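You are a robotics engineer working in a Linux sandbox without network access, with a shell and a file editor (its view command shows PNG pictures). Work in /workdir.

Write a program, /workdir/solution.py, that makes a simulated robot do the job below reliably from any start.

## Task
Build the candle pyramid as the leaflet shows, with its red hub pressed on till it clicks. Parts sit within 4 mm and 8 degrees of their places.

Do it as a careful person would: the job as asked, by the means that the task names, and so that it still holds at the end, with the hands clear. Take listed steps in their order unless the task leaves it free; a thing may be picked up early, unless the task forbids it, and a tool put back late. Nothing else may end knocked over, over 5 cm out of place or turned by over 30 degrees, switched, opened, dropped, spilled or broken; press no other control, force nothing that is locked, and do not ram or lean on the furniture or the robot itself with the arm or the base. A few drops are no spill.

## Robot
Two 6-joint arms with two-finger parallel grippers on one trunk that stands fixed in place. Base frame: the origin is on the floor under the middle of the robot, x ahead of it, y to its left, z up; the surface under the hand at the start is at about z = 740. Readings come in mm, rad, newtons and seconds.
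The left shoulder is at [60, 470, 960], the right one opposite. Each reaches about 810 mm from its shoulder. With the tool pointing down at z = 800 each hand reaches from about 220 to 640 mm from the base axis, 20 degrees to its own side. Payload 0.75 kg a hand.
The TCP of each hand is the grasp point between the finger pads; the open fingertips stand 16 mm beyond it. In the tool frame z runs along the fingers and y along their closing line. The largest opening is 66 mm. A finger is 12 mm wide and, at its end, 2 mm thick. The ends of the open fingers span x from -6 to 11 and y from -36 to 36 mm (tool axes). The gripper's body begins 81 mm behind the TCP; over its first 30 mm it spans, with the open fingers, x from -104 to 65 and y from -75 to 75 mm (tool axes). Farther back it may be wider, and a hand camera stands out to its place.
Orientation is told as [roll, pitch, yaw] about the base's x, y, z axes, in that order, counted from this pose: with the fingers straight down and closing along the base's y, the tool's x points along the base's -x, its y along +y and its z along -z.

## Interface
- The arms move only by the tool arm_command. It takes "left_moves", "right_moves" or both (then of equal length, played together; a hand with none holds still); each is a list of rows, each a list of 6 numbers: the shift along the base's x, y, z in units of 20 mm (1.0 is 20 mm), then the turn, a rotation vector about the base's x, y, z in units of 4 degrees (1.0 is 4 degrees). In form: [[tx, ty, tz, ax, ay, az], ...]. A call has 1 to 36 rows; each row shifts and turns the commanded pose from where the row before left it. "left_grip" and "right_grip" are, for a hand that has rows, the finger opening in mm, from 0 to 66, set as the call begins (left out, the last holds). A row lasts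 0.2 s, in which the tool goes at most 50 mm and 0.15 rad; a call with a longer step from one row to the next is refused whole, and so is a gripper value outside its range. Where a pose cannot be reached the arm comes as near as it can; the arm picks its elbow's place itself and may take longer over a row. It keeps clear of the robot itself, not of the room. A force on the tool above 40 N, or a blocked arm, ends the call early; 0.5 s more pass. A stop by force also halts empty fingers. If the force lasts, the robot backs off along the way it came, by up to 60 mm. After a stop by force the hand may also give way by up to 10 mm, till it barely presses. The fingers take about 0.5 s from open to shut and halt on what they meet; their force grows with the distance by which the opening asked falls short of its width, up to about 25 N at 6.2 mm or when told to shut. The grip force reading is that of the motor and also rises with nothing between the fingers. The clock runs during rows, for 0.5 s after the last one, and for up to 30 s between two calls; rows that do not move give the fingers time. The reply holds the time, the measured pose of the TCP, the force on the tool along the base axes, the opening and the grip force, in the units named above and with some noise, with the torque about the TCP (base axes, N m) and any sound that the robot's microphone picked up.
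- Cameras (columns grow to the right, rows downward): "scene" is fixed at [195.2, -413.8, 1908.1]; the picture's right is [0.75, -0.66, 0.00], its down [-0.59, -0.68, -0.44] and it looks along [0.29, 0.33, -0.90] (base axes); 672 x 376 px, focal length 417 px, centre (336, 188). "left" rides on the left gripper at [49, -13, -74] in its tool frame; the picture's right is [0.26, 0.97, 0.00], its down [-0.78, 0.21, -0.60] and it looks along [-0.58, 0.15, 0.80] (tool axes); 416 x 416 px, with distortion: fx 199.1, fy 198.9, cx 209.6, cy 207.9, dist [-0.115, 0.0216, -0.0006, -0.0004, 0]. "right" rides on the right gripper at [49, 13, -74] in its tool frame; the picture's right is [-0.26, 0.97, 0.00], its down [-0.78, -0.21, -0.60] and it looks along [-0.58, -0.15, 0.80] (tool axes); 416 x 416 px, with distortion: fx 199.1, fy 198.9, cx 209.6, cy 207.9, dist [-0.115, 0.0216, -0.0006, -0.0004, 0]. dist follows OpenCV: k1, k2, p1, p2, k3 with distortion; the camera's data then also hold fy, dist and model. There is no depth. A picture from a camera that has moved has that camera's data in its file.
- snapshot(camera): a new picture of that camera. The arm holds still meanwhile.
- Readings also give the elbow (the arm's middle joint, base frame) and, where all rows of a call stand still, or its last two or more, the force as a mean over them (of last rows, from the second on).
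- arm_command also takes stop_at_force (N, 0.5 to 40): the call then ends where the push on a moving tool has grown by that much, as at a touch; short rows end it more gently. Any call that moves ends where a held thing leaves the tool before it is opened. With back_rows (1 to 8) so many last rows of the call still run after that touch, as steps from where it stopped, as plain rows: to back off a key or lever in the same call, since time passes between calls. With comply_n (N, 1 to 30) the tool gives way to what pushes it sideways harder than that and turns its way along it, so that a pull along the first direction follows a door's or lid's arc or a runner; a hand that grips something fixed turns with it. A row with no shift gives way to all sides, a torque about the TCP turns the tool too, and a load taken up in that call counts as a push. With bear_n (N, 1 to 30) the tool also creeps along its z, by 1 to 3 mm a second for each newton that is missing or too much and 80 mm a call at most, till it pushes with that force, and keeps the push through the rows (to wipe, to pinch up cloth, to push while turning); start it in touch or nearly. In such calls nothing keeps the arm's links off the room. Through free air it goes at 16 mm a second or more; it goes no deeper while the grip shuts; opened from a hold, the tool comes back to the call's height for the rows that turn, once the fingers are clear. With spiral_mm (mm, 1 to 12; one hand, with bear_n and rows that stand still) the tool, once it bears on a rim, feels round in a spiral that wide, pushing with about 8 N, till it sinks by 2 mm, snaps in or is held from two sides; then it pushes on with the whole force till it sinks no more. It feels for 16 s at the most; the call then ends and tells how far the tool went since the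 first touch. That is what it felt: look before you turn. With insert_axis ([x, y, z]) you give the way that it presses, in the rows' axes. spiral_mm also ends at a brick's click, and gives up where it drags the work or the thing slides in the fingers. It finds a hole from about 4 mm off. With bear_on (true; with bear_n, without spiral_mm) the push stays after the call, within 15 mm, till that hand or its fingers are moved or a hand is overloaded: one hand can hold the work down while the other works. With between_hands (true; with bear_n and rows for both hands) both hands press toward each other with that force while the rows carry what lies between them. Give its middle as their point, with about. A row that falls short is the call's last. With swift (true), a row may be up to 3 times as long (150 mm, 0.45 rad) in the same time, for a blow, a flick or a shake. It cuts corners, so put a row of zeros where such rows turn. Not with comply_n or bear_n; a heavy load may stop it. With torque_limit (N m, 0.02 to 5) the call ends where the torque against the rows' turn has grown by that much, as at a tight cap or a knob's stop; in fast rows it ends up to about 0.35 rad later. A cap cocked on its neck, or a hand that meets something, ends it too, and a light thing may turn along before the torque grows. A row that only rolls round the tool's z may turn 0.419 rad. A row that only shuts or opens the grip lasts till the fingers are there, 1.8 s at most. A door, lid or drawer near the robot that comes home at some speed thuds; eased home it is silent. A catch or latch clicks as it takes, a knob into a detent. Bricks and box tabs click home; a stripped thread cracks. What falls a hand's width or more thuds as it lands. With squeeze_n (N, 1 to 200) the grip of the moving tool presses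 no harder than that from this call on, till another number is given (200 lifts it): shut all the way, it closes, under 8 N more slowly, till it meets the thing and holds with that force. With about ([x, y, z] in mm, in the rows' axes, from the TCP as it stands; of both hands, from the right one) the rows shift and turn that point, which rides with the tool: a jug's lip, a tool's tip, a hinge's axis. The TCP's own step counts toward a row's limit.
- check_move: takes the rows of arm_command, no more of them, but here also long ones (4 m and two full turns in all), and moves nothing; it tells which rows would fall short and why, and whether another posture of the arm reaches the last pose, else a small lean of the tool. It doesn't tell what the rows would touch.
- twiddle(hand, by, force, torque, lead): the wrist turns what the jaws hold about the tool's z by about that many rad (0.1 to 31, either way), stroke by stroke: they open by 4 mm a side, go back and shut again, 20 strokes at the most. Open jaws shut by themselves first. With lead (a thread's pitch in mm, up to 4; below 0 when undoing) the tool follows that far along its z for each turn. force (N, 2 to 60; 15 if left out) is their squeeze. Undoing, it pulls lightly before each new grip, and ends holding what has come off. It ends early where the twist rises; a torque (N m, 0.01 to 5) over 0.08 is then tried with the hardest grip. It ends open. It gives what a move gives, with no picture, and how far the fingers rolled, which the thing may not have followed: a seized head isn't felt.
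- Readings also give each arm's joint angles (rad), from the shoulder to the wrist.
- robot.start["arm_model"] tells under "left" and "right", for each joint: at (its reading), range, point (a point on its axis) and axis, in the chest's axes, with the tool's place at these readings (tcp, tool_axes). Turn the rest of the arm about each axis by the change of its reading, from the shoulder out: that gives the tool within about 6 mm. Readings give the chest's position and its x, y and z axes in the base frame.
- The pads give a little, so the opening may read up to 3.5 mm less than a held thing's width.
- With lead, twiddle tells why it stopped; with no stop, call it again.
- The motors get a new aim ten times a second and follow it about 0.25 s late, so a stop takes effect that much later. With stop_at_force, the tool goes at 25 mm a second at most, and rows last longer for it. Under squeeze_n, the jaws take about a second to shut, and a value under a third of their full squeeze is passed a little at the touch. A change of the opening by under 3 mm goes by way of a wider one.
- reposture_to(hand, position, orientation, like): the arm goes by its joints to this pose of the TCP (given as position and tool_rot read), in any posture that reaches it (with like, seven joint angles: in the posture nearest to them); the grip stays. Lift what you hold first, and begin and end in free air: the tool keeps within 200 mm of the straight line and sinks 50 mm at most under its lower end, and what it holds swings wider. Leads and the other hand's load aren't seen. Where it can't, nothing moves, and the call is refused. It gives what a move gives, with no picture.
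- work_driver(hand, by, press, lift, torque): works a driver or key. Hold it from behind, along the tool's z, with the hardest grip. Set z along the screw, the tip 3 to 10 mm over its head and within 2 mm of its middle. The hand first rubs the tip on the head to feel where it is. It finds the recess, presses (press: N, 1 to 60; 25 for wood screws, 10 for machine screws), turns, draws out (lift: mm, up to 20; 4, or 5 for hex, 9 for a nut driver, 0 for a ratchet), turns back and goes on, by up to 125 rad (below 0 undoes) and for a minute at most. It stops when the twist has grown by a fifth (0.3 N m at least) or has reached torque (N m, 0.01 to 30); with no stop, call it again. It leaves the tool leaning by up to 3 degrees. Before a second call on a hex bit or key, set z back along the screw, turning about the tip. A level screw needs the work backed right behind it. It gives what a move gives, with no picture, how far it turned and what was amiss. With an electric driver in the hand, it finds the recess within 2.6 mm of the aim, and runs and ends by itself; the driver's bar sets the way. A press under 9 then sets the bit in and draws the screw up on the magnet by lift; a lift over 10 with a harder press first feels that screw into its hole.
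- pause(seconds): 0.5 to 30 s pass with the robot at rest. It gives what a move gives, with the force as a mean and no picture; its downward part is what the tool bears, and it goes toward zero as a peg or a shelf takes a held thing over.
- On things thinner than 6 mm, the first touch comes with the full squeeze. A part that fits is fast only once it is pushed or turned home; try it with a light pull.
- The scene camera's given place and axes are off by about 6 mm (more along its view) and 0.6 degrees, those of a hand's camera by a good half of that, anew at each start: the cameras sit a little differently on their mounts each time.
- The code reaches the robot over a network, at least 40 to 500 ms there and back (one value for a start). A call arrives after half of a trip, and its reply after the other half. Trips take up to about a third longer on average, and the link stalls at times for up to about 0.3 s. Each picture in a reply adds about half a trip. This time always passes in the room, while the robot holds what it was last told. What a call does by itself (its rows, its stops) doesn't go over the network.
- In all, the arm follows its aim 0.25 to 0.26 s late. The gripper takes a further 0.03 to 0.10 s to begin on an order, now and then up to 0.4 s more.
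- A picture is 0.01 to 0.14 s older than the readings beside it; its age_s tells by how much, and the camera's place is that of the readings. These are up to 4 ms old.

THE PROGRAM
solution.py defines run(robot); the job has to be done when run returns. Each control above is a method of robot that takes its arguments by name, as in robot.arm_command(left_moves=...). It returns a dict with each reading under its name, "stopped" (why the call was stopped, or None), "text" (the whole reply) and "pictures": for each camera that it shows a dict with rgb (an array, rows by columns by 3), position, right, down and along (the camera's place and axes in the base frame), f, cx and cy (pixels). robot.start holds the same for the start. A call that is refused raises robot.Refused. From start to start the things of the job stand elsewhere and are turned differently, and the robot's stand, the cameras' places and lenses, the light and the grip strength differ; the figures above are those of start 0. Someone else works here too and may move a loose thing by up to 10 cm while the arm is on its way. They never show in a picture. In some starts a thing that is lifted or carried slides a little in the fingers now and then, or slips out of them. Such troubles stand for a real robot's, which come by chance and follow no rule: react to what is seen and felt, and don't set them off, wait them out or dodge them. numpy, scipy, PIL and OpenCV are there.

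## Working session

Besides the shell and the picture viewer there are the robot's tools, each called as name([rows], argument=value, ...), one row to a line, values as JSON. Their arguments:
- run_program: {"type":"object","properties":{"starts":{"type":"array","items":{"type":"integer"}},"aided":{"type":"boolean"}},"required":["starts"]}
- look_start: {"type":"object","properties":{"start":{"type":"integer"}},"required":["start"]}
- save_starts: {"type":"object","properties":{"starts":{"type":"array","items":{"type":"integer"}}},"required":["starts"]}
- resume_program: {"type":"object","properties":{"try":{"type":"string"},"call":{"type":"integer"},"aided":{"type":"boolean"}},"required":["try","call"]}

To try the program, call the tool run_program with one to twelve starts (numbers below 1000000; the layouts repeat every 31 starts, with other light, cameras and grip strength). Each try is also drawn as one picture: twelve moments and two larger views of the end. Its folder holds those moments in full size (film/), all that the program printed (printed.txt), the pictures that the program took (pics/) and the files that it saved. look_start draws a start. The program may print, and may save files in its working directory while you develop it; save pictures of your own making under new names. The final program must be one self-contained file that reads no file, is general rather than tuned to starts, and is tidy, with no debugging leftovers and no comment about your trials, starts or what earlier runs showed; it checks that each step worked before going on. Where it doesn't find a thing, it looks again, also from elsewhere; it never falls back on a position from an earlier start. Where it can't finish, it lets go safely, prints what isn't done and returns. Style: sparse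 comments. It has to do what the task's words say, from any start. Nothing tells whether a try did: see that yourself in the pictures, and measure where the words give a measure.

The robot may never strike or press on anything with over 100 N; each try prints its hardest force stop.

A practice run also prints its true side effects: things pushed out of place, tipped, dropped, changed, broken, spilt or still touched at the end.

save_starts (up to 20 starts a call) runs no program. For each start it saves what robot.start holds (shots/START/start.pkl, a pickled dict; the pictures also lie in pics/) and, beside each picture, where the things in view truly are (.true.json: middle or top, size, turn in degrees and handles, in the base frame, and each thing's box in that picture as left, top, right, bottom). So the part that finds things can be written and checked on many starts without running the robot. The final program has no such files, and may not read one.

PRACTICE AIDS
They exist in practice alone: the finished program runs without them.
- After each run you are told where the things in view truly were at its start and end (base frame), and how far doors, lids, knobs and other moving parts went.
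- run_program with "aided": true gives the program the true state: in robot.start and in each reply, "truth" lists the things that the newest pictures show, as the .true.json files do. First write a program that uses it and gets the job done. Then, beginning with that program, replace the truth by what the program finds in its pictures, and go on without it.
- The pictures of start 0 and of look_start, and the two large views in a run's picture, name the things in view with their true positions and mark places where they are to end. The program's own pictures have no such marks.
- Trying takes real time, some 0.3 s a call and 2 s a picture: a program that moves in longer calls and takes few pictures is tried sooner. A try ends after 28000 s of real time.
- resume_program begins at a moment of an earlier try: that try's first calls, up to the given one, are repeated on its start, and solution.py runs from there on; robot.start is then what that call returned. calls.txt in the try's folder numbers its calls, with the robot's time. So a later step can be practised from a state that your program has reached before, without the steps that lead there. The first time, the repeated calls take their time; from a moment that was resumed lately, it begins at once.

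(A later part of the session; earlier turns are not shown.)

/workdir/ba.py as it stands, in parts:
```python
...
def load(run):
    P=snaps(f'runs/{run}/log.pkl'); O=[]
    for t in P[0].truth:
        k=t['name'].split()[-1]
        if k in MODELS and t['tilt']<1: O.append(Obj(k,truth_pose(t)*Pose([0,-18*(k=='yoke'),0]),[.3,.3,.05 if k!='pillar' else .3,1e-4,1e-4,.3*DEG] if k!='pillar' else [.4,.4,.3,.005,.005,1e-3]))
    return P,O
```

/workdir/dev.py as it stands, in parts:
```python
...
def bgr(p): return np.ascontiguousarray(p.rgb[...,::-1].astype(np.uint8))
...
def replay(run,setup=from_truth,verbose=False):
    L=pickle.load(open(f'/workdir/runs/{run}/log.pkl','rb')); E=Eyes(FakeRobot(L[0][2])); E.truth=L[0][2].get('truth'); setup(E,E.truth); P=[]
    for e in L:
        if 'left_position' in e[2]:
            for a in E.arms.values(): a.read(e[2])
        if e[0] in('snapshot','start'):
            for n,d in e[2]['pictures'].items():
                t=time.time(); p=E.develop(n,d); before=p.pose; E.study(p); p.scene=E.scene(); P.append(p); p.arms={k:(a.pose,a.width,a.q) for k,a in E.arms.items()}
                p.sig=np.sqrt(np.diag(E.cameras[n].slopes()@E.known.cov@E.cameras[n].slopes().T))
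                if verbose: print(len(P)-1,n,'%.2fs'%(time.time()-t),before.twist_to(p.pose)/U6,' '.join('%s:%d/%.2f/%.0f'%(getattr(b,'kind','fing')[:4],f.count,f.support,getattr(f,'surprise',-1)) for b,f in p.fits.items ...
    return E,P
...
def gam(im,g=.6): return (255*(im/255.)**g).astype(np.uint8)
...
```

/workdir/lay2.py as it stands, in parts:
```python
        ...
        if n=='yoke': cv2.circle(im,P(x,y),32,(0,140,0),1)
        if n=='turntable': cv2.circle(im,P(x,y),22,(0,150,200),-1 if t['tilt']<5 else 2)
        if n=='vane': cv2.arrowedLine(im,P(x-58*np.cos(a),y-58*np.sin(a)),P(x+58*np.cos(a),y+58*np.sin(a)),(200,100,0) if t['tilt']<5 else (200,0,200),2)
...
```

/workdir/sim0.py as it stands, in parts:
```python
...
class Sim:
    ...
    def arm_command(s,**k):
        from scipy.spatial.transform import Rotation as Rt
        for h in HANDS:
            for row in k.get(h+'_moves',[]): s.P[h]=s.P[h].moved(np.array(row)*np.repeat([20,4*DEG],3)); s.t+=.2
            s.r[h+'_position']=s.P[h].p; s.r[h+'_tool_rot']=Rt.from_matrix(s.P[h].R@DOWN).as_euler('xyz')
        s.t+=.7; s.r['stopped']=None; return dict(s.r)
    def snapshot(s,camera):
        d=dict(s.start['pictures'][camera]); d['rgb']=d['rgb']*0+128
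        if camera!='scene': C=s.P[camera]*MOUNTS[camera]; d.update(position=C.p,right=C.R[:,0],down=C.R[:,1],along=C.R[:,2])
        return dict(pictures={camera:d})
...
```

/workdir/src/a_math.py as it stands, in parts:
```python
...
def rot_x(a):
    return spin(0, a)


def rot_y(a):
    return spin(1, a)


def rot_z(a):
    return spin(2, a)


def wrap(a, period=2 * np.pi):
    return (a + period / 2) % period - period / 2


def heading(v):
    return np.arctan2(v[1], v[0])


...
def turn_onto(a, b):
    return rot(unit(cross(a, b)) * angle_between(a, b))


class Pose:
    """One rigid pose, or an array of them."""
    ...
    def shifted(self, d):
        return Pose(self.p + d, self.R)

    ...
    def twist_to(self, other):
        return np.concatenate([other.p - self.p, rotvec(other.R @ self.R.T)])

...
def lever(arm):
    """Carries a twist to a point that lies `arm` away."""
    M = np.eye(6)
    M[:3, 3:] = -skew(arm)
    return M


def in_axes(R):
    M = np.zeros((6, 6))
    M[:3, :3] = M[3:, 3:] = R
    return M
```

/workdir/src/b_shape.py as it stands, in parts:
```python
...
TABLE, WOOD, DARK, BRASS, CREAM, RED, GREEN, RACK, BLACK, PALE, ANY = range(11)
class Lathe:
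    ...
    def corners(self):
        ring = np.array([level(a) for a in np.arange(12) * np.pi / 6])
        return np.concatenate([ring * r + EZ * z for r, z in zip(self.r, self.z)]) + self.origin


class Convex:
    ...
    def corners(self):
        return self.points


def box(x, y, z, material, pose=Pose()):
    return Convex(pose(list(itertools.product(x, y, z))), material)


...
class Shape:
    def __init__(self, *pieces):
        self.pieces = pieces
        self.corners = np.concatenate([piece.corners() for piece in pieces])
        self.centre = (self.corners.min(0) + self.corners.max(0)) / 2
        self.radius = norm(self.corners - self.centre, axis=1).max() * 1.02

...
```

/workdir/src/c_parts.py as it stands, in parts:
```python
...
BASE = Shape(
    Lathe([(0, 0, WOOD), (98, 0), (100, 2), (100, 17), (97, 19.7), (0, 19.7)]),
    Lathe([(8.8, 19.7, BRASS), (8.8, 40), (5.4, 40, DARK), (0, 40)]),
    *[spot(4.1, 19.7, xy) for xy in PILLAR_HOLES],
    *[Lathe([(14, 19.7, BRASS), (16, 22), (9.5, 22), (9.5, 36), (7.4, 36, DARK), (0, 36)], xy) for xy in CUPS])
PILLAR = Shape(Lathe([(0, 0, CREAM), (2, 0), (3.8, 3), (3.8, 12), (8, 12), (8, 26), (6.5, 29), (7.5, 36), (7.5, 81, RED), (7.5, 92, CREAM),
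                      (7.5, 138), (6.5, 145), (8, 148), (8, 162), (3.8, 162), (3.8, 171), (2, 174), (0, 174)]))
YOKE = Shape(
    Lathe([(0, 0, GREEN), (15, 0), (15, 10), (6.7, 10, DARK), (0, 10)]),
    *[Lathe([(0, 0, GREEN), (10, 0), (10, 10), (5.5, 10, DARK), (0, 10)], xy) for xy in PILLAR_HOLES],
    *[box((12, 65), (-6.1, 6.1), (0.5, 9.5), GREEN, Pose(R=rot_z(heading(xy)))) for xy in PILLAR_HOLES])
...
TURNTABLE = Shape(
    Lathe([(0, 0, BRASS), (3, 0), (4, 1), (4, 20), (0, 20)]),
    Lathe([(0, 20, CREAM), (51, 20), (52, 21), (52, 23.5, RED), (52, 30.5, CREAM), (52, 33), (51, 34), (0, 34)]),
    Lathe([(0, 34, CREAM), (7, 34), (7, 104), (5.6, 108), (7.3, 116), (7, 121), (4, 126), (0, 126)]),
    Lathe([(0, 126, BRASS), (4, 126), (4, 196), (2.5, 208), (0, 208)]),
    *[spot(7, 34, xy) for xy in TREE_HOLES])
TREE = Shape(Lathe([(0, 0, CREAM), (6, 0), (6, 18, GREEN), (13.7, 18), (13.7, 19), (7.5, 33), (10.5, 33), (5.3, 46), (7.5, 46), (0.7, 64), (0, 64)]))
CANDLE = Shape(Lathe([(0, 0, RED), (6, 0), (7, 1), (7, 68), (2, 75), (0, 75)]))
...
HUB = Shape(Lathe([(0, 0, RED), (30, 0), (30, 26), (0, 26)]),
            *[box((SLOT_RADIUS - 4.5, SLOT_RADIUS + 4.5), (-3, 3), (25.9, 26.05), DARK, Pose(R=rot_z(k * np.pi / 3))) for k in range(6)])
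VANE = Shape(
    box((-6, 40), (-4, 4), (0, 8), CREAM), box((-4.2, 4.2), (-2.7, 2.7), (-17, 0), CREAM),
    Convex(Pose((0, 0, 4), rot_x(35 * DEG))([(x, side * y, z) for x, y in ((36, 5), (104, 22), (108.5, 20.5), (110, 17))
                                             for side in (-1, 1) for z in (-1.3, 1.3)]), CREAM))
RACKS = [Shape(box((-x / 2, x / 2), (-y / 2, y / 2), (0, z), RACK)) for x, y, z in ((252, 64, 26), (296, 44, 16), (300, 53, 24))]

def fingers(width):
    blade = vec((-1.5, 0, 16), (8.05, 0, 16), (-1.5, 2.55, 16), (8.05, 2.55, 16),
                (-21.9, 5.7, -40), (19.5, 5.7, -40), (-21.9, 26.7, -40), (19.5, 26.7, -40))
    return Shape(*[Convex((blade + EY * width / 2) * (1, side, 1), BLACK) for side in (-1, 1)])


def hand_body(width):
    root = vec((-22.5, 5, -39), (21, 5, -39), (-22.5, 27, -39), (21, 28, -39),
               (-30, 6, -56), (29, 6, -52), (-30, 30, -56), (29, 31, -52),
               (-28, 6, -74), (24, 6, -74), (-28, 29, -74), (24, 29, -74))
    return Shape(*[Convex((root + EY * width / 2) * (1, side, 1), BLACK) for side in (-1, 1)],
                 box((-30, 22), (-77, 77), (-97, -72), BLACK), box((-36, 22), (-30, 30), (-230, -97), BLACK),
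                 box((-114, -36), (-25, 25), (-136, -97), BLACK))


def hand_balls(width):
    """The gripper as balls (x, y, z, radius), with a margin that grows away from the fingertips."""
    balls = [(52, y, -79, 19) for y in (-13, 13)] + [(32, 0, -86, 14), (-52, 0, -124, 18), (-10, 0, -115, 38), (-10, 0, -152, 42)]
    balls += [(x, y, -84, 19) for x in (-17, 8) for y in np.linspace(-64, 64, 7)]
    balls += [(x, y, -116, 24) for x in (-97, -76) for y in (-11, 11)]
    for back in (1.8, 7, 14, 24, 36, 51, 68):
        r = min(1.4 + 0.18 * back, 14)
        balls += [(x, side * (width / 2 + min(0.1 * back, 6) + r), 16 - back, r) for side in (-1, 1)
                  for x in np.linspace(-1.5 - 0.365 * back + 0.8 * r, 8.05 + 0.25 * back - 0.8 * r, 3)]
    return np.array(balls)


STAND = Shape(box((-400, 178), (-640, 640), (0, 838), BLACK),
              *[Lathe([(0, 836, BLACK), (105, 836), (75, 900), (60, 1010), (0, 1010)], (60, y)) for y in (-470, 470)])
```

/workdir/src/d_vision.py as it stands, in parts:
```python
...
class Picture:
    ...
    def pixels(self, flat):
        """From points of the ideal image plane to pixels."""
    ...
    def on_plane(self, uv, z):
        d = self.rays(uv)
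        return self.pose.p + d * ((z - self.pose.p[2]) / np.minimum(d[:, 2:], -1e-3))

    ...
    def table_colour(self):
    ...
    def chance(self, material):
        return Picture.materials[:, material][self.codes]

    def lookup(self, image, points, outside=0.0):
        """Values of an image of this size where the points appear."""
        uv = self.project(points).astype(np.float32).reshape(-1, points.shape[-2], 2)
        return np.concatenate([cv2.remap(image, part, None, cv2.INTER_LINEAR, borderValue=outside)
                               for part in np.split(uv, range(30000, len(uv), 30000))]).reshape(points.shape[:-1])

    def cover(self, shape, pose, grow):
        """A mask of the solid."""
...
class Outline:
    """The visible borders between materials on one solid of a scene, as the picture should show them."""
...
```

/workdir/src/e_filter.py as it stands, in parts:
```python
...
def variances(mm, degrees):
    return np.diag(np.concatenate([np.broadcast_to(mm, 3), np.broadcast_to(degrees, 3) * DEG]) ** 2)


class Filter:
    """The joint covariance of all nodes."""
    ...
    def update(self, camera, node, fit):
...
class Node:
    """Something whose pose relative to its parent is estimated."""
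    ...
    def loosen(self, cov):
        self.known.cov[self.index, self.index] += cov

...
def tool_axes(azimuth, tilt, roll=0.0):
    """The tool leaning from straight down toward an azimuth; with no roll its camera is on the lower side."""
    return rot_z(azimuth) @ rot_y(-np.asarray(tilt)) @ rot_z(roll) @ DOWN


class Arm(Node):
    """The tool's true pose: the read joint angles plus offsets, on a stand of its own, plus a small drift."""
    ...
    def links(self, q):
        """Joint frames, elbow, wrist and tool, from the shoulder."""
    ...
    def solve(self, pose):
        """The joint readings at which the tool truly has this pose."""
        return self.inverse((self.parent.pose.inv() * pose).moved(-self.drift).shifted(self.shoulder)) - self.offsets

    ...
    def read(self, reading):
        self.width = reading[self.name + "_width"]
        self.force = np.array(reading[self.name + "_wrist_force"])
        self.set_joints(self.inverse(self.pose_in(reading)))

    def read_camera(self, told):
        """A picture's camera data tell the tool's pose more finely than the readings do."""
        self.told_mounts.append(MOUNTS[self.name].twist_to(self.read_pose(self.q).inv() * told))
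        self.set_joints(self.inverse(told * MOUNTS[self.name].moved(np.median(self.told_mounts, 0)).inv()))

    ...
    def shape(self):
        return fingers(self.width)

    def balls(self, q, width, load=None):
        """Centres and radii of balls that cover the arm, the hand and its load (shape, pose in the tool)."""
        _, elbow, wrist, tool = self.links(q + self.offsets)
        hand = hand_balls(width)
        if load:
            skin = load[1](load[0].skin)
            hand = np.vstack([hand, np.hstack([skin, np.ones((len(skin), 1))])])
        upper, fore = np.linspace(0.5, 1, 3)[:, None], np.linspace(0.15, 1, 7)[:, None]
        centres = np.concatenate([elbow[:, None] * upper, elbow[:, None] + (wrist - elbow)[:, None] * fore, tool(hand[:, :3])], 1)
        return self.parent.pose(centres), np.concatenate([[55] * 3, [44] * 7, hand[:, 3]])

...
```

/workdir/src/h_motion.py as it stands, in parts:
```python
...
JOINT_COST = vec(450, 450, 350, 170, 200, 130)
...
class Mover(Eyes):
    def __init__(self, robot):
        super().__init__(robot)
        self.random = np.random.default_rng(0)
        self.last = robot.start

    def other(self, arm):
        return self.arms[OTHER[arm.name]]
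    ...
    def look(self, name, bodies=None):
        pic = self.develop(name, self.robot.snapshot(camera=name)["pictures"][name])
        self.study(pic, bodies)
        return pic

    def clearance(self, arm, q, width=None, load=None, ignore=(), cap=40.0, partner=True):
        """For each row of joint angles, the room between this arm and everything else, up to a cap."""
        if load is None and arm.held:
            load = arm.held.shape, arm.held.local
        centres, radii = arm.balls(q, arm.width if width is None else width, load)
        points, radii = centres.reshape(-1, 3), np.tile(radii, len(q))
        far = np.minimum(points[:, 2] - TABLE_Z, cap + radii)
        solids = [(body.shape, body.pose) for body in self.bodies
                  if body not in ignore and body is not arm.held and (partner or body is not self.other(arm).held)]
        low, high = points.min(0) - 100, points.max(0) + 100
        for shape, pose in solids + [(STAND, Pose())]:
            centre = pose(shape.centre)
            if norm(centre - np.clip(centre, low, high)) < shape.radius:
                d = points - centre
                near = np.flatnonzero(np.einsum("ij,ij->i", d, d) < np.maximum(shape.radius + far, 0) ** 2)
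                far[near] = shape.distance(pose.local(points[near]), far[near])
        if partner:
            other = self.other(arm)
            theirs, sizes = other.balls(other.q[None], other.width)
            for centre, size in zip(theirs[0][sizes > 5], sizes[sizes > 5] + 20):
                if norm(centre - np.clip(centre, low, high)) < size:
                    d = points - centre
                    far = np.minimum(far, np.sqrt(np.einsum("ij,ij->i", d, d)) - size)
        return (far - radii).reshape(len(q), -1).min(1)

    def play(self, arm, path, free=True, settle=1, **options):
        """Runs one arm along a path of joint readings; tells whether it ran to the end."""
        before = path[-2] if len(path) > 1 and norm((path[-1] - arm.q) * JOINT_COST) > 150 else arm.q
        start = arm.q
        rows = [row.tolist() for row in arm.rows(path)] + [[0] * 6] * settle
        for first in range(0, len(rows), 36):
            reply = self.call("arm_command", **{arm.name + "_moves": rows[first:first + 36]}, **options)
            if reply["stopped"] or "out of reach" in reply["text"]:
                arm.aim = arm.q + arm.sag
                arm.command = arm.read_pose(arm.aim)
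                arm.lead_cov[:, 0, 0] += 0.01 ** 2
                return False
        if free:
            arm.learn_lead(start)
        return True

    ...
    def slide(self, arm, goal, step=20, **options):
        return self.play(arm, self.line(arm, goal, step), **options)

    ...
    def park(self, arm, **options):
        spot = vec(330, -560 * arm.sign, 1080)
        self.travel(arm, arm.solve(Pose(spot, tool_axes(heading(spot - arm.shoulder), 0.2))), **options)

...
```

```bash
cd /workdir; df -h /workdir | tail -1; python - <<'E'
s=open('src/c_parts.py').read()
s=s.replace('''

def fingers(width):''','''LEAFLET = Shape(box((0, 3), (-210, 210), (0, 297), PALE, Pose(R=rot_y(30 * DEG))))


def fingers(width):''',1)
s=s.replace('''STAND = Shape(''','''CAMERA_BODY = Shape(box((26, 70), (-34, 34), (-104, -62), BLACK))
UPPER_LINK, LOWER_LINK = Shape(box((-45, 45), (-45, 45), (0, 345), BLACK)), Shape(box((-42, 42), (-42, 42), (-100, 300), BLACK))
STAND = Shape(''',1)
open('src/c_parts.py','w').write(s)
s=open('src/b_shape.py').read()
s=s.replace('''        self.corners = np.concatenate([piece.corners() for piece in pieces])
''','''        self.materials = {int(m) for piece in pieces for m in np.ravel(piece.material)}
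        self.corners = np.concatenate([piece.corners() for piece in pieces])
''',1)
open('src/b_shape.py','w').write(s)
s=open('src/e_filter.py').read()
s=s.replace('''    def balls(self, q, width''','''    def solids(self, viewer):
        """What this arm, its fingers aside, hides from a camera."""
        frames, elbow, _, _ = self.links(self.q + self.offsets)
        solids = [(hand_body(self.width), self.pose)]
        if viewer != self.name:
            solids += [(CAMERA_BODY, self.pose), (UPPER_LINK, self.parent.pose * Pose(R=frames[1])),
                       (LOWER_LINK, self.parent.pose * Pose(elbow, frames[2]))]
        return solids

    def balls(self, q, width''',1)
open('src/e_filter.py','w').write(s)
s=open('src/c_parts.py').read()
for f in ('fingers','hand_body','hand_balls'):
    s=s.replace(f'def {f}(width):',f'@functools.lru_cache(16)\ndef {f}(width):')
open('src/c_parts.py','w').write(s)
E
cat > src/f_detect.py <<'E'


# ---------------------------------------------------------------- finding things

TABLE_AREA = vec(170, -780), vec(830, 660)


class Rest:
    """One way in which a kind of thing rests on the table, with a template to look for it."""

    def __init__(self, kind, shape, material, key, turn=None, lift=0.0, period=360, play=(0.3, 0.3), rare=False):
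        self.kind, self.shape, self.material, self.period, self.rare = kind, shape, material, period * DEG, rare
        R = np.eye(3) if turn is None else turn
        key = R @ vec(*key)
        self.pose = Pose((-key[0], -key[1], lift - (shape.corners @ R[2]).min()), R)
        self.cov = variances((7, 7, play[0]), (play[1], play[1], 10))
        self.height = TABLE_Z + self.pose.p[2] + key[2]

    @functools.cached_property
    def template(self):
        """Outline points, outward normals and materials; round things are seen aslant from +x, others from above."""
        R = tool_axes(np.pi, 40 * DEG if self.period == 0 else 0.0)
        centre = self.pose(self.shape.centre)
        view = Picture("", dict(rgb=np.zeros((600, 600, 3)), f=1000, cx=300, cy=300, position=centre - 1000 * R[:, 2],
                                right=R[:, 0], down=R[:, 1], along=R[:, 2]))
        outline = Outline(view, [(self.shape, self.pose)], 0)
        rim = np.flatnonzero(outline.outer == ANY)
        rim = rim[np.linspace(0, len(rim) - 1, 32).astype(int)]
        return self.pose(outline.points[rim]), outline.normals[rim] @ R[:, :2].T, outline.inner[rim]

    def candidates(self, pic, maps, count):
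        """The likeliest poses, given a map of each material."""
        v, u = np.nonzero(maps(self.material) > 0.5)
        spots = pic.on_plane(np.stack([u, v], 1), self.height)
        spots = spots[((spots[:, :2] > TABLE_AREA[0]) & (spots[:, :2] < TABLE_AREA[1])).all(1)]
        spots = spots[norm(spots - pic.pose.p, axis=1) < pic.f[0] * (2 + self.shape.radius / 30 + 2 * (pic.name == "scene"))]
        grain = 3.5 + self.shape.radius / 40
        spots = spots[np.unique((spots[:, 0] // grain) * 1000 + spots[:, 1] // grain, return_index=True)[1]] * (1, 1, 0) + EZ * TABLE_Z
        if not len(spots):
            return []
        if self.period:
            yaws = np.tile(np.arange(-self.period / 2, self.period / 2, min(12 * DEG, 9 / self.shape.radius)), (len(spots), 1))
        else:
            yaws = np.arctan2(pic.pose.p[1] - spots[:, 1], pic.pose.p[0] - spots[:, 0])[:, None]
        spots, yaws = np.repeat(spots, yaws.shape[1], 0), yaws.ravel()
        points, normals, materials = self.template
        probe = np.clip(self.shape.radius / 18, 4, 9)
        for stride, keep in ((4, 2500), (1, 400)):
            poses, score = Pose(spots, rot_z(yaws)), 0
            for m in set(materials[::stride]):
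                some = np.flatnonzero(materials[::stride] == m) * stride
                inner, outer = (pic.lookup(maps(m), poses(points[some] + way * probe * normals[some]), 0.3) for way in (-1, 1))
                score = score + (inner - outer).sum(1) * stride / len(points)
            best = np.argsort(-score)[:keep]
            spots, yaws, score = spots[best], yaws[best], score[best]
        found = []
        while len(found) < count and score.max() > 0.28:
            k = score.argmax()
            found.append((score[k], self, Pose(spots[k], rot_z(yaws[k])) * self.pose))
            alike = np.abs(wrap(yaws - yaws[k], self.period or 1e-9)) < 0.7
            score[alike & (norm(spots - spots[k], axis=1) < min(0.4 * self.shape.radius + 6, 25))] = 0
        return found

    def phased(self, pic, pose):
        """Turns a round part about its axis until its holes and cups lie where the picture lacks its own colour."""
        if self.kind not in ("base", "turntable", "hub"):
            return pose
        marks = [piece.centre + 0.6 * (piece.corners() - piece.centre) for piece in self.shape.pieces if norm(piece.centre[:2]) > 10]
        turned = pose * Pose(R=rot_z(np.arange(0, 120, 3) * DEG))
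        own = pic.chance(self.material) * np.minimum(pic.rgb.mean(2) / pic.white.mean(), 1).astype(np.float32)
        return turned[pic.lookup(own, turned(np.concatenate(marks)), 0.5).sum(1).argmin()]


RESTS = [
    Rest("base", BASE, WOOD, (0, 45, 20), period=0),
    Rest("leaflet", LEAFLET, PALE, (10, 0, 18), period=30, play=(1, 0.5)),
    Rest("yoke", YOKE, GREEN, (0, 10, 10), period=120),
    Rest("hub", HUB, RED, (0, 0, 26), period=0),
    Rest("turntable", TURNTABLE, CREAM, (15, 0, 34), period=0, play=(0.5, 1)),
    Rest("turntable", TURNTABLE, CREAM, (0, 20, 34), rot_y(25 * DEG), play=(3, 5)),
    *[Rest("rack", shape, RACK, (0, 12, shape.corners[:, 2].max()), play=(1, 0.3)) for shape in RACKS],
    Rest("pillar", PILLAR, RED, (0, 0, 87), lift=14, period=0, play=(0.7, 1)),
    Rest("tree", TREE, GREEN, (0, 0, 30), lift=1, period=0, play=(2, 0.7)),
    Rest("tree", TREE, GREEN, (0, 0, 30), rot_y(103 * DEG), play=(1.5, 4)),
    Rest("candle", CANDLE, RED, (0, 0, 45), lift=4, period=0, play=(1.5, 1)),
    Rest("vane", VANE, CREAM, (80, 0, 4), rot_y(9 * DEG) @ rot_x(-35 * DEG), play=(1, 2)),
    Rest("vane", VANE, CREAM, (80, 0, 4), rot_y(2 * DEG), lift=7, play=(1, 2)),
]
COUNTS = dict(base=1, leaflet=1, yoke=1, hub=1, turntable=1, rack=3, pillar=3, tree=3, candle=3, vane=6)
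LANDMARKS = ("base", "leaflet", "yoke", "hub", "turntable", "rack")


def detect(pic, scene, rests, count, camera_cov):
    """Up to `count` fits of a kind of thing that the scene does not hold yet."""
    @functools.cache
    def explained(material):
        alike = {BLACK, PALE, material, {WOOD: RACK, RACK: WOOD}.get(material)}
        return np.any([pic.cover(shape, pose, 1) for shape, pose in scene if shape.materials & alike], 0)

    @functools.cache
    def maps(material):
        return cv2.GaussianBlur(np.where(explained(material), np.float32(0.3), pic.chance(material)), (0, 0), 0.7)

    tried = sorted((c for rest in rests for c in rest.candidates(pic, maps, count + 1)), key=lambda c: -c[0])
    fits = []
    for score, rest, pose in tried[:2 * count + 2]:
        if score > 0.6 * tried[0][0]:
            arm = lever(pose.p - pic.pose.p)
            fit = Fit(pic, scene + [(rest.shape, rest.phased(pic, pose))], len(scene), rest.cov + arm @ camera_cov @ arm.T * OFF_PLANE)
            fit.rest, fit.start, fit.score = rest, pose, score
            fits.append(fit)
    found = []
    taken = np.zeros(pic.size[::-1], bool)
    for fit in sorted(fits, key=lambda fit: -fit.support - 0.3 * fit.score):
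        if fit.support > 0.62 and fit.count > 14 and len(found) < count:
            mask = pic.cover(fit.rest.shape, fit.pose, 0)
            if (mask & ~taken & ~explained(fit.rest.material)).sum() > 0.6 * mask.sum():
                taken |= mask
                found.append(fit)
    return found
E
python - <<'E'
s=open('/workdir/src/f_detect.py').read()
s=s.replace(" @ arm.T * OFF_PLANE)"," @ arm.T * np.diag(vec(0, 0, 1, 1, 1, 0)))")
open('/workdir/src/f_detect.py','w').write(s)
E
cat > src/g_world.py <<'E'


# ---------------------------------------------------------------- seeing

class Body(Node):
    """A thing on the table, in a hand or on the pyramid.  Once lost it stays an obstacle until it is found again."""

    def __init__(self, known, kind):
        super().__init__(known, Pose(), variances(1, 1))
        self.kind, self.shape, self.seat = kind, None, None
        self.lost, self.seen, self.missed = True, 0, 0


class Eyes:
    """Keeps the filter in step with the robot's readings and pictures."""

    def __init__(self, robot):
        self.robot, self.known = robot, Filter()
        self.arms = {name: Arm(self.known, name, robot.start) for name in HANDS}
        told = Picture("scene", robot.start["pictures"]["scene"]).told
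        turn = in_axes(told.R)
        self.cameras = {name: arm.camera for name, arm in self.arms.items()}
        self.cameras["scene"] = Node(self.known, told, turn @ variances((6, 6, 12), 0.6) @ turn.T)
        self.whites = {name: [] for name in self.cameras}
        self.bodies = [Body(self.known, kind) for kind, count in COUNTS.items() for _ in range(count)]
        self.thorough = False

    def of_kind(self, *kinds):
        return [body for body in self.bodies if body.kind in kinds]

    def scene(self, viewer, first=None):
        """The solids that a camera may see, led by one node's."""
        nodes = [body for body in self.bodies if not body.lost] + list(self.arms.values())
        nodes = [first] * bool(first) + [node for node in nodes if node is not first]
        return ([(node.shape, node.pose) for node in nodes] + [(STAND, Pose())]
                + [solid for arm in self.arms.values() for solid in arm.solids(viewer)])

    def develop(self, name, data):
        pic = Picture(name, data)
        if name in self.arms:
            self.arms[name].read_camera(pic.told)
        pic.pose = self.cameras[name].pose
        white = pic.table_colour()
        if white is not None:
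            self.whites[name].append(white)
        if self.whites[name]:
            pic.white = np.median(self.whites[name], 0)
        pic.fits = {}
        return pic

    def measure(self, pic, node, slack=variances(0.7, 0.7)):
        """Fits a body or a hand's fingers to the picture and, if the outline is borne out, learns from it."""
        camera = self.cameras[pic.name]
        spread = self.known.spread(camera, node)
        fit = pic.fits[node] = Fit(pic, self.scene(pic.name, node), 0, spread + slack)
        fit.good = fit.support > 0.55
        if fit.good:
            gap = node.pose.twist_to(fit.pose)
            fit.surprise = gap @ np.linalg.solve(np.eye(6) + fit.weight @ (spread + variances(0.3, 0.2)), fit.weight @ gap)
            if fit.surprise > 25 and isinstance(node, Body):
                node.loosen(variances(3, 3))
            self.known.update(camera, node, fit)
            pic.pose = camera.pose
        return fit

    def study(self, pic, bodies=None):
        """Measures the bodies in view, the large ones first, and notes those that are not where they were."""
        if pic.name in self.arms and len(self.arms[pic.name].told_mounts) < 6:
            self.measure(pic, self.arms[pic.name], variances(0.2, 0.05))
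        ranked = []
        for body in self.bodies if bodies is None else bodies:
            if body.shape:
                local = pic.pose.local(body.pose(body.shape.centre))
                size = pic.f[0] * body.shape.radius / norm(local)
                if local[2] + body.shape.radius > 0.5 * norm(local) and size > 14:
                    ranked.append((body.lost, body.kind in ("leaflet", "rack"), -size, len(ranked), body))
        for *_, body in sorted(ranked):
            fit = self.measure(pic, body)
            if fit.good and fit.count > 20 and (fit.support > 0.7 or not body.lost):
                body.lost, body.missed, body.seen = False, 0, body.seen + 1
            elif fit.support < 0.4 and fit.count > 30 and not body.parent and pic.name in self.arms:
                body.missed += 1
                body.lost |= body.missed >= min(body.seen, 2)

    def discover(self, pic, kinds=COUNTS):
        """Looks for the lost bodies all over a picture."""
        camera = self.cameras[pic.name]
        for kind in kinds:
            lost = [body for body in self.of_kind(kind) if body.lost]
            if not lost:
                continue
            rests = [rest for rest in RESTS if rest.kind == kind and (self.thorough or not rest.rare)]
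            slopes = camera.slopes()
            seen_from = pic.pose
            for fit in detect(pic, self.scene(pic.name), rests, len(lost), slopes @ self.known.cov @ slopes.T):
                body = min(lost, key=lambda body: norm(body.pose.p - fit.pose.p) if body.shape else 150)
                lost.remove(body)
                pose = camera.pose * seen_from.inv() * fit.pose
                level_pose = Pose((*pose.p[:2], fit.start.p[2]), turn_onto(pose.R @ fit.start.R[2], EZ) @ pose.R)
                body.put(None, level_pose, fit.rest.cov + variances((60, 60, 0), (0, 0, 20)))
                body.shape, body.lost, body.seen, body.missed = fit.rest.shape, False, 1, 0
                fit.pose, fit.good = pose, True
                self.known.update(camera, body, fit)
                pic.pose, pic.fits[body] = camera.pose, fit
E
python - <<'E'
s=open('/workdir/src/h_motion.py').read()
s=s.replace('''        self.last = robot.start
''','''        self.last = robot.start
        self.floor = TABLE_Z
''')
s=s.replace("far = np.minimum(points[:, 2] - TABLE_Z, cap + radii)","far = np.minimum(points[:, 2] - self.floor, cap + radii)")
s=s.replace("if body not in ignore and body is not arm.held","if body.shape and body not in ignore and body is not arm.held")
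s=s.replace('''        before = path[-2] if len(path) > 1 and norm((path[-1] - arm.q) * JOINT_COST) > 150 else arm.q
''','')
s+='''
    def missing(self, kinds=COUNTS):
        return [body for body in self.of_kind(*kinds) if body.lost]

    def survey(self):
        """Finds all things: the large ones from the scene camera, then everything from the hands' cameras."""
        self.floor = TABLE_Z + 205
        for name in HANDS:
            self.study(self.develop(name, self.robot.start["pictures"][name]))
        for arm in self.arms.values():
            self.slide(arm, arm.pose.shifted(EZ * max(1030 - arm.pose.p[2], 1)))
            self.park(arm)
        self.discover(self.look("scene"), LANDMARKS)
        for name in HANDS[::-1]:
            arm = self.arms[name]
            for x, y in ((430, 60), (560, 320), (520, 580), (310, 560), (300, 300), (300, 60), (600, 60)):
                self.floor = TABLE_Z + (205 if self.missing(("turntable", "pillar")) else 85)
                target = vec(x, -arm.sign * y, TABLE_Z)
                self.view(arm, target, 270, 58 * DEG, heading(target - arm.shoulder))
                self.discover(self.look(name))
            self.park(arm)
        self.floor = TABLE_Z
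'''
open('/workdir/src/h_motion.py','w').write(s)
E
cat > devrun.py <<'E'
from dev import *
import traceback,contextlib
def slim(r):
    r=dict(r)
    if r.get('pictures'): r['pictures']={n:{k:v for k,v in d.items() if k!='rgb'} for n,d in r['pictures'].items()}
    return r
class Logged:
    def __init__(s,rb):
        s.rb=rb; s.start=rb.start; s.Refused=rb.Refused; s.n=0; s.f=open('log.pks','wb'); s.put(('start',None,slim(rb.start)))
    def put(s,x): pickle.dump(x,s.f); s.f.flush()
    def __getattr__(s,n):
        def f(**k):
            r=getattr(s.rb,n)(**k); s.n+=1; s.put((n,k,slim(r))); return r
        return f
def pr(P): return (np.array(P.p),np.array(P.R))
class Dev:
    "mixin: records the estimate after each picture"
    def record(s,pic):
        s.robot.put(('pic',s.robot.n,dict(name=pic.name,pose=pr(pic.pose),white=pic.white,tag=getattr(s,'tag',''),
            bodies=[(b.kind,SHAPES.index(b.shape) if b.shape in SHAPES else None,pr(b.pose),b.lost,getattr(b.parent,'name',getattr(b.parent,'kind',None))) for b in s.bodies],
            arms={k:(pr(a.pose),a.width,a.q) for k,a in s.arms.items()},
            fits={(s.bodies.index(b) if b in s.bodies else b.name):(f.count,f.support,getattr(f,'surprise',-1),pr(f.pose),f.outline.flat.astype('f4') if f.count else None) for b,f in pic.fits.items()})))
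    def study(s,pic,*a,**k):
        super().study(pic,*a,**k); s.record(pic)
    def discover(s,pic,*a,**k):
        was=[b.lost for b in s.bodies]; t=time.process_time(); super().discover(pic,*a,**k); s.record(pic)
        print(s.robot.n,pic.name,'discover %.1fs'%(time.process_time()-t),[(b.kind,RESTS.index(pic.fits[b].rest),*b.pose.p[:2].round().astype(int).tolist(),round(float(pic.fits[b].support),2)) for b,w in zip(s.bodies,was) if w and not b.lost],'lost',[b.kind for b in s.bodies if b.lost and b.shape])
    def save(s,name):
        r=s.robot; s.robot=None; s.n=r.n
        try: pickle.dump(s.__dict__,open(name,'wb'))
        finally: s.robot=r
def main(f,cls):
    def run(robot):
        rb=Logged(robot); out=sys.stdout; t=time.process_time()
        with contextlib.redirect_stdout(open('out.txt','w',buffering=1)):
            try: f(type('D',(Dev,cls),{})(rb))
            except Exception: traceback.print_exc(file=sys.stdout); print(traceback.format_exc()[-400:],file=out)
            print('cpu',time.process_time()-t,'calls',rb.n)
    return run
E
cat >> dev.py <<'E'
SHAPES=[BASE,LEAFLET,YOKE,HUB,TURNTABLE,PILLAR,TREE,CANDLE,VANE,*RACKS]
def rundir(run): return glob.glob(f'/workdir/runs/{run}')[0]
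def stream(run):
    f=open(rundir(run)+'/log.pks','rb'); L=[]
    while True:
        try: L.append(pickle.load(f))
        except Exception: return L
def calls(run):
    "the calls of a run, with their pictures"
    L=[e for e in stream(run) if e[0]!='pic']
    for i,e in enumerate(L):
        for n,d in (e[2].get('pictures') or {}).items():
            im=cv2.imread(f'{rundir(run)}/pics/{i:03d}_{n}.png')
            if im is not None: d['rgb']=im[...,::-1]
    return L
def pics(run,want=None):
    "pictures of a run with the estimate of their time"
    S=stream(run); L=[e for e in S if e[0]!='pic']; out={}
    for _,i,r in (e for e in S if e[0]=='pic'):
        if want is not None and not want(i,r): continue
        out[i,r['name']]=r
    P=[]
    for (i,n),r in out.items():
        p=Picture(n,dict(L[i][2]['pictures'][n],rgb=cv2.imread(f'{rundir(run)}/pics/{i:03d}_{n}.png')[...,::-1]))
        p.i=i; p.pose=Pose(*r['pose']); p.white=r['white']; p.r=r; p.tag=r['tag']; p.truth=L[i][2].get('truth')
        p.bodies=[(k,None if s is None else SHAPES[s],Pose(*x),lost,par) for k,s,x,lost,par in r['bodies']]
        p.solids=[(s,x) for k,s,x,lost,par in p.bodies if s and not lost]
        for a,w,q in r['arms'].values(): p.solids+=[(fingers(w),Pose(*a)),(hand_body(w),Pose(*a))]
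        P.append(p)
    return P
def overlay(p,s=1,crop=None,dots=True,flip=True):
    im=cv2.resize(gam(bgr(p),.8),None,fx=s,fy=s,interpolation=cv2.INTER_CUBIC)
    for k,(n,sup,sur,x,flat) in p.r['fits'].items():
        if n and dots:
            for u,v in p.pixels(flat): cv2.circle(im,(int(((u+.5)*s-.5)*16),int(((v+.5)*s-.5)*16)),12,(255,255,0) if sup>.55 else (255,0,255),-1,cv2.LINE_AA,4)
    if crop is not None: u,v,r=crop; im=cv2.getRectSubPix(im,(int(2*r*s),int(2*r*s)),(float(u*s),float(v*s)))
    if p.name!='scene' and flip: im=cv2.rotate(im,cv2.ROTATE_180)
    cv2.putText(im,f'{p.i}{p.name[0]} {p.tag}',(2,14),0,.5,(0,255,255),1); return im
E
cat > solution.py <<'E'
import sys; sys.path.insert(0,'/workdir')
from devrun import *
def job(M):
    M.survey(); print('missing',[b.kind for b in M.missing()]); M.save('state.pkl')
run=main(job,Mover)
E
python - <<'E'
s=open('/workdir/sim0.py').read()
s=s.replace("d['rgb']=d['rgb']*0+128","d['rgb']=d['rgb'] if camera=='scene' else d['rgb']*0+128").replace("s.r['stopped']=None;","s.r['stopped']=None; s.r['text']='';")
open('/workdir/sim0.py','w').write(s)
E
python sim0.py
```

```text
/dev/vda        252G  2.7G   79G   4% /
5 scene discover 3.1s [('leaflet', 1, 700, -63, 1.0), ('yoke', 2, 348, -213, 0.95), ('hub', 3, 351, -336, 1.0), ('turntable', 5, 568, -464, 0.8), ('rack', 7, 311, 311, 0.96), ('rack', 6, 527, -307, 0.88), ('rack', 7, 202, 427, 0.87)] lost []
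7 right discover 0.1s [] lost ['leaflet', 'yoke', 'turntable', 'rack']
9 right discover 0.1s [] lost ['leaflet', 'yoke', 'turntable', 'rack']
11 right discover 0.1s [] lost ['leaflet', 'yoke', 'turntable', 'rack']
13 right discover 0.1s [] lost ['leaflet', 'yoke', 'hub', 'turntable', 'rack']
15 right discover 0.1s [] lost ['leaflet', 'yoke', 'hub', 'turntable', 'rack']
17 right discover 0.1s [] lost ['leaflet', 'yoke', 'hub', 'turntable', 'rack', 'rack']
19 right discover 0.1s [] lost ['leaflet', 'yoke', 'hub', 'turntable', 'rack', 'rack']
22 left discover 0.1s [] lost ['leaflet', 'yoke', 'hub', 'turntable', 'rack', 'rack']
24 left discover 0.1s [] lost ['leaflet', 'yoke', 'hub', 'turntable', 'rack', 'rack']
26 left discover 0.1s [] lost ['leaflet', 'yoke', 'hub', 'turntable', 'rack', 'rack']
28 left discover 0.1s [] lost ['leaflet', 'yoke', 'hub', 'turntable', 'rack', 'rack', 'rack']
30 left discover 0.1s [] lost ['leaflet', 'yoke', 'hub', 'turntable', 'rack', 'rack', 'rack']
32 left discover 0.1s [] lost ['leaflet', 'yoke', 'hub', 'turntable', 'rack', 'rack', 'rack']
34 left discover 0.1s [] lost ['leaflet', 'yoke', 'hub', 'turntable', 'rack', 'rack', 'rack']
missing ['base', 'leaflet', 'yoke', 'hub', 'turntable', 'rack', 'rack', 'rack', 'pillar', 'pillar', 'pillar', 'tree', 'tree', 'tree', 'candle', 'candle', 'candle', 'vane', 'vane', 'vane', 'vane', 'vane', 'vane']
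cpu 7.089603163 calls 35
 59.000000000000256 7.113170862197876
```

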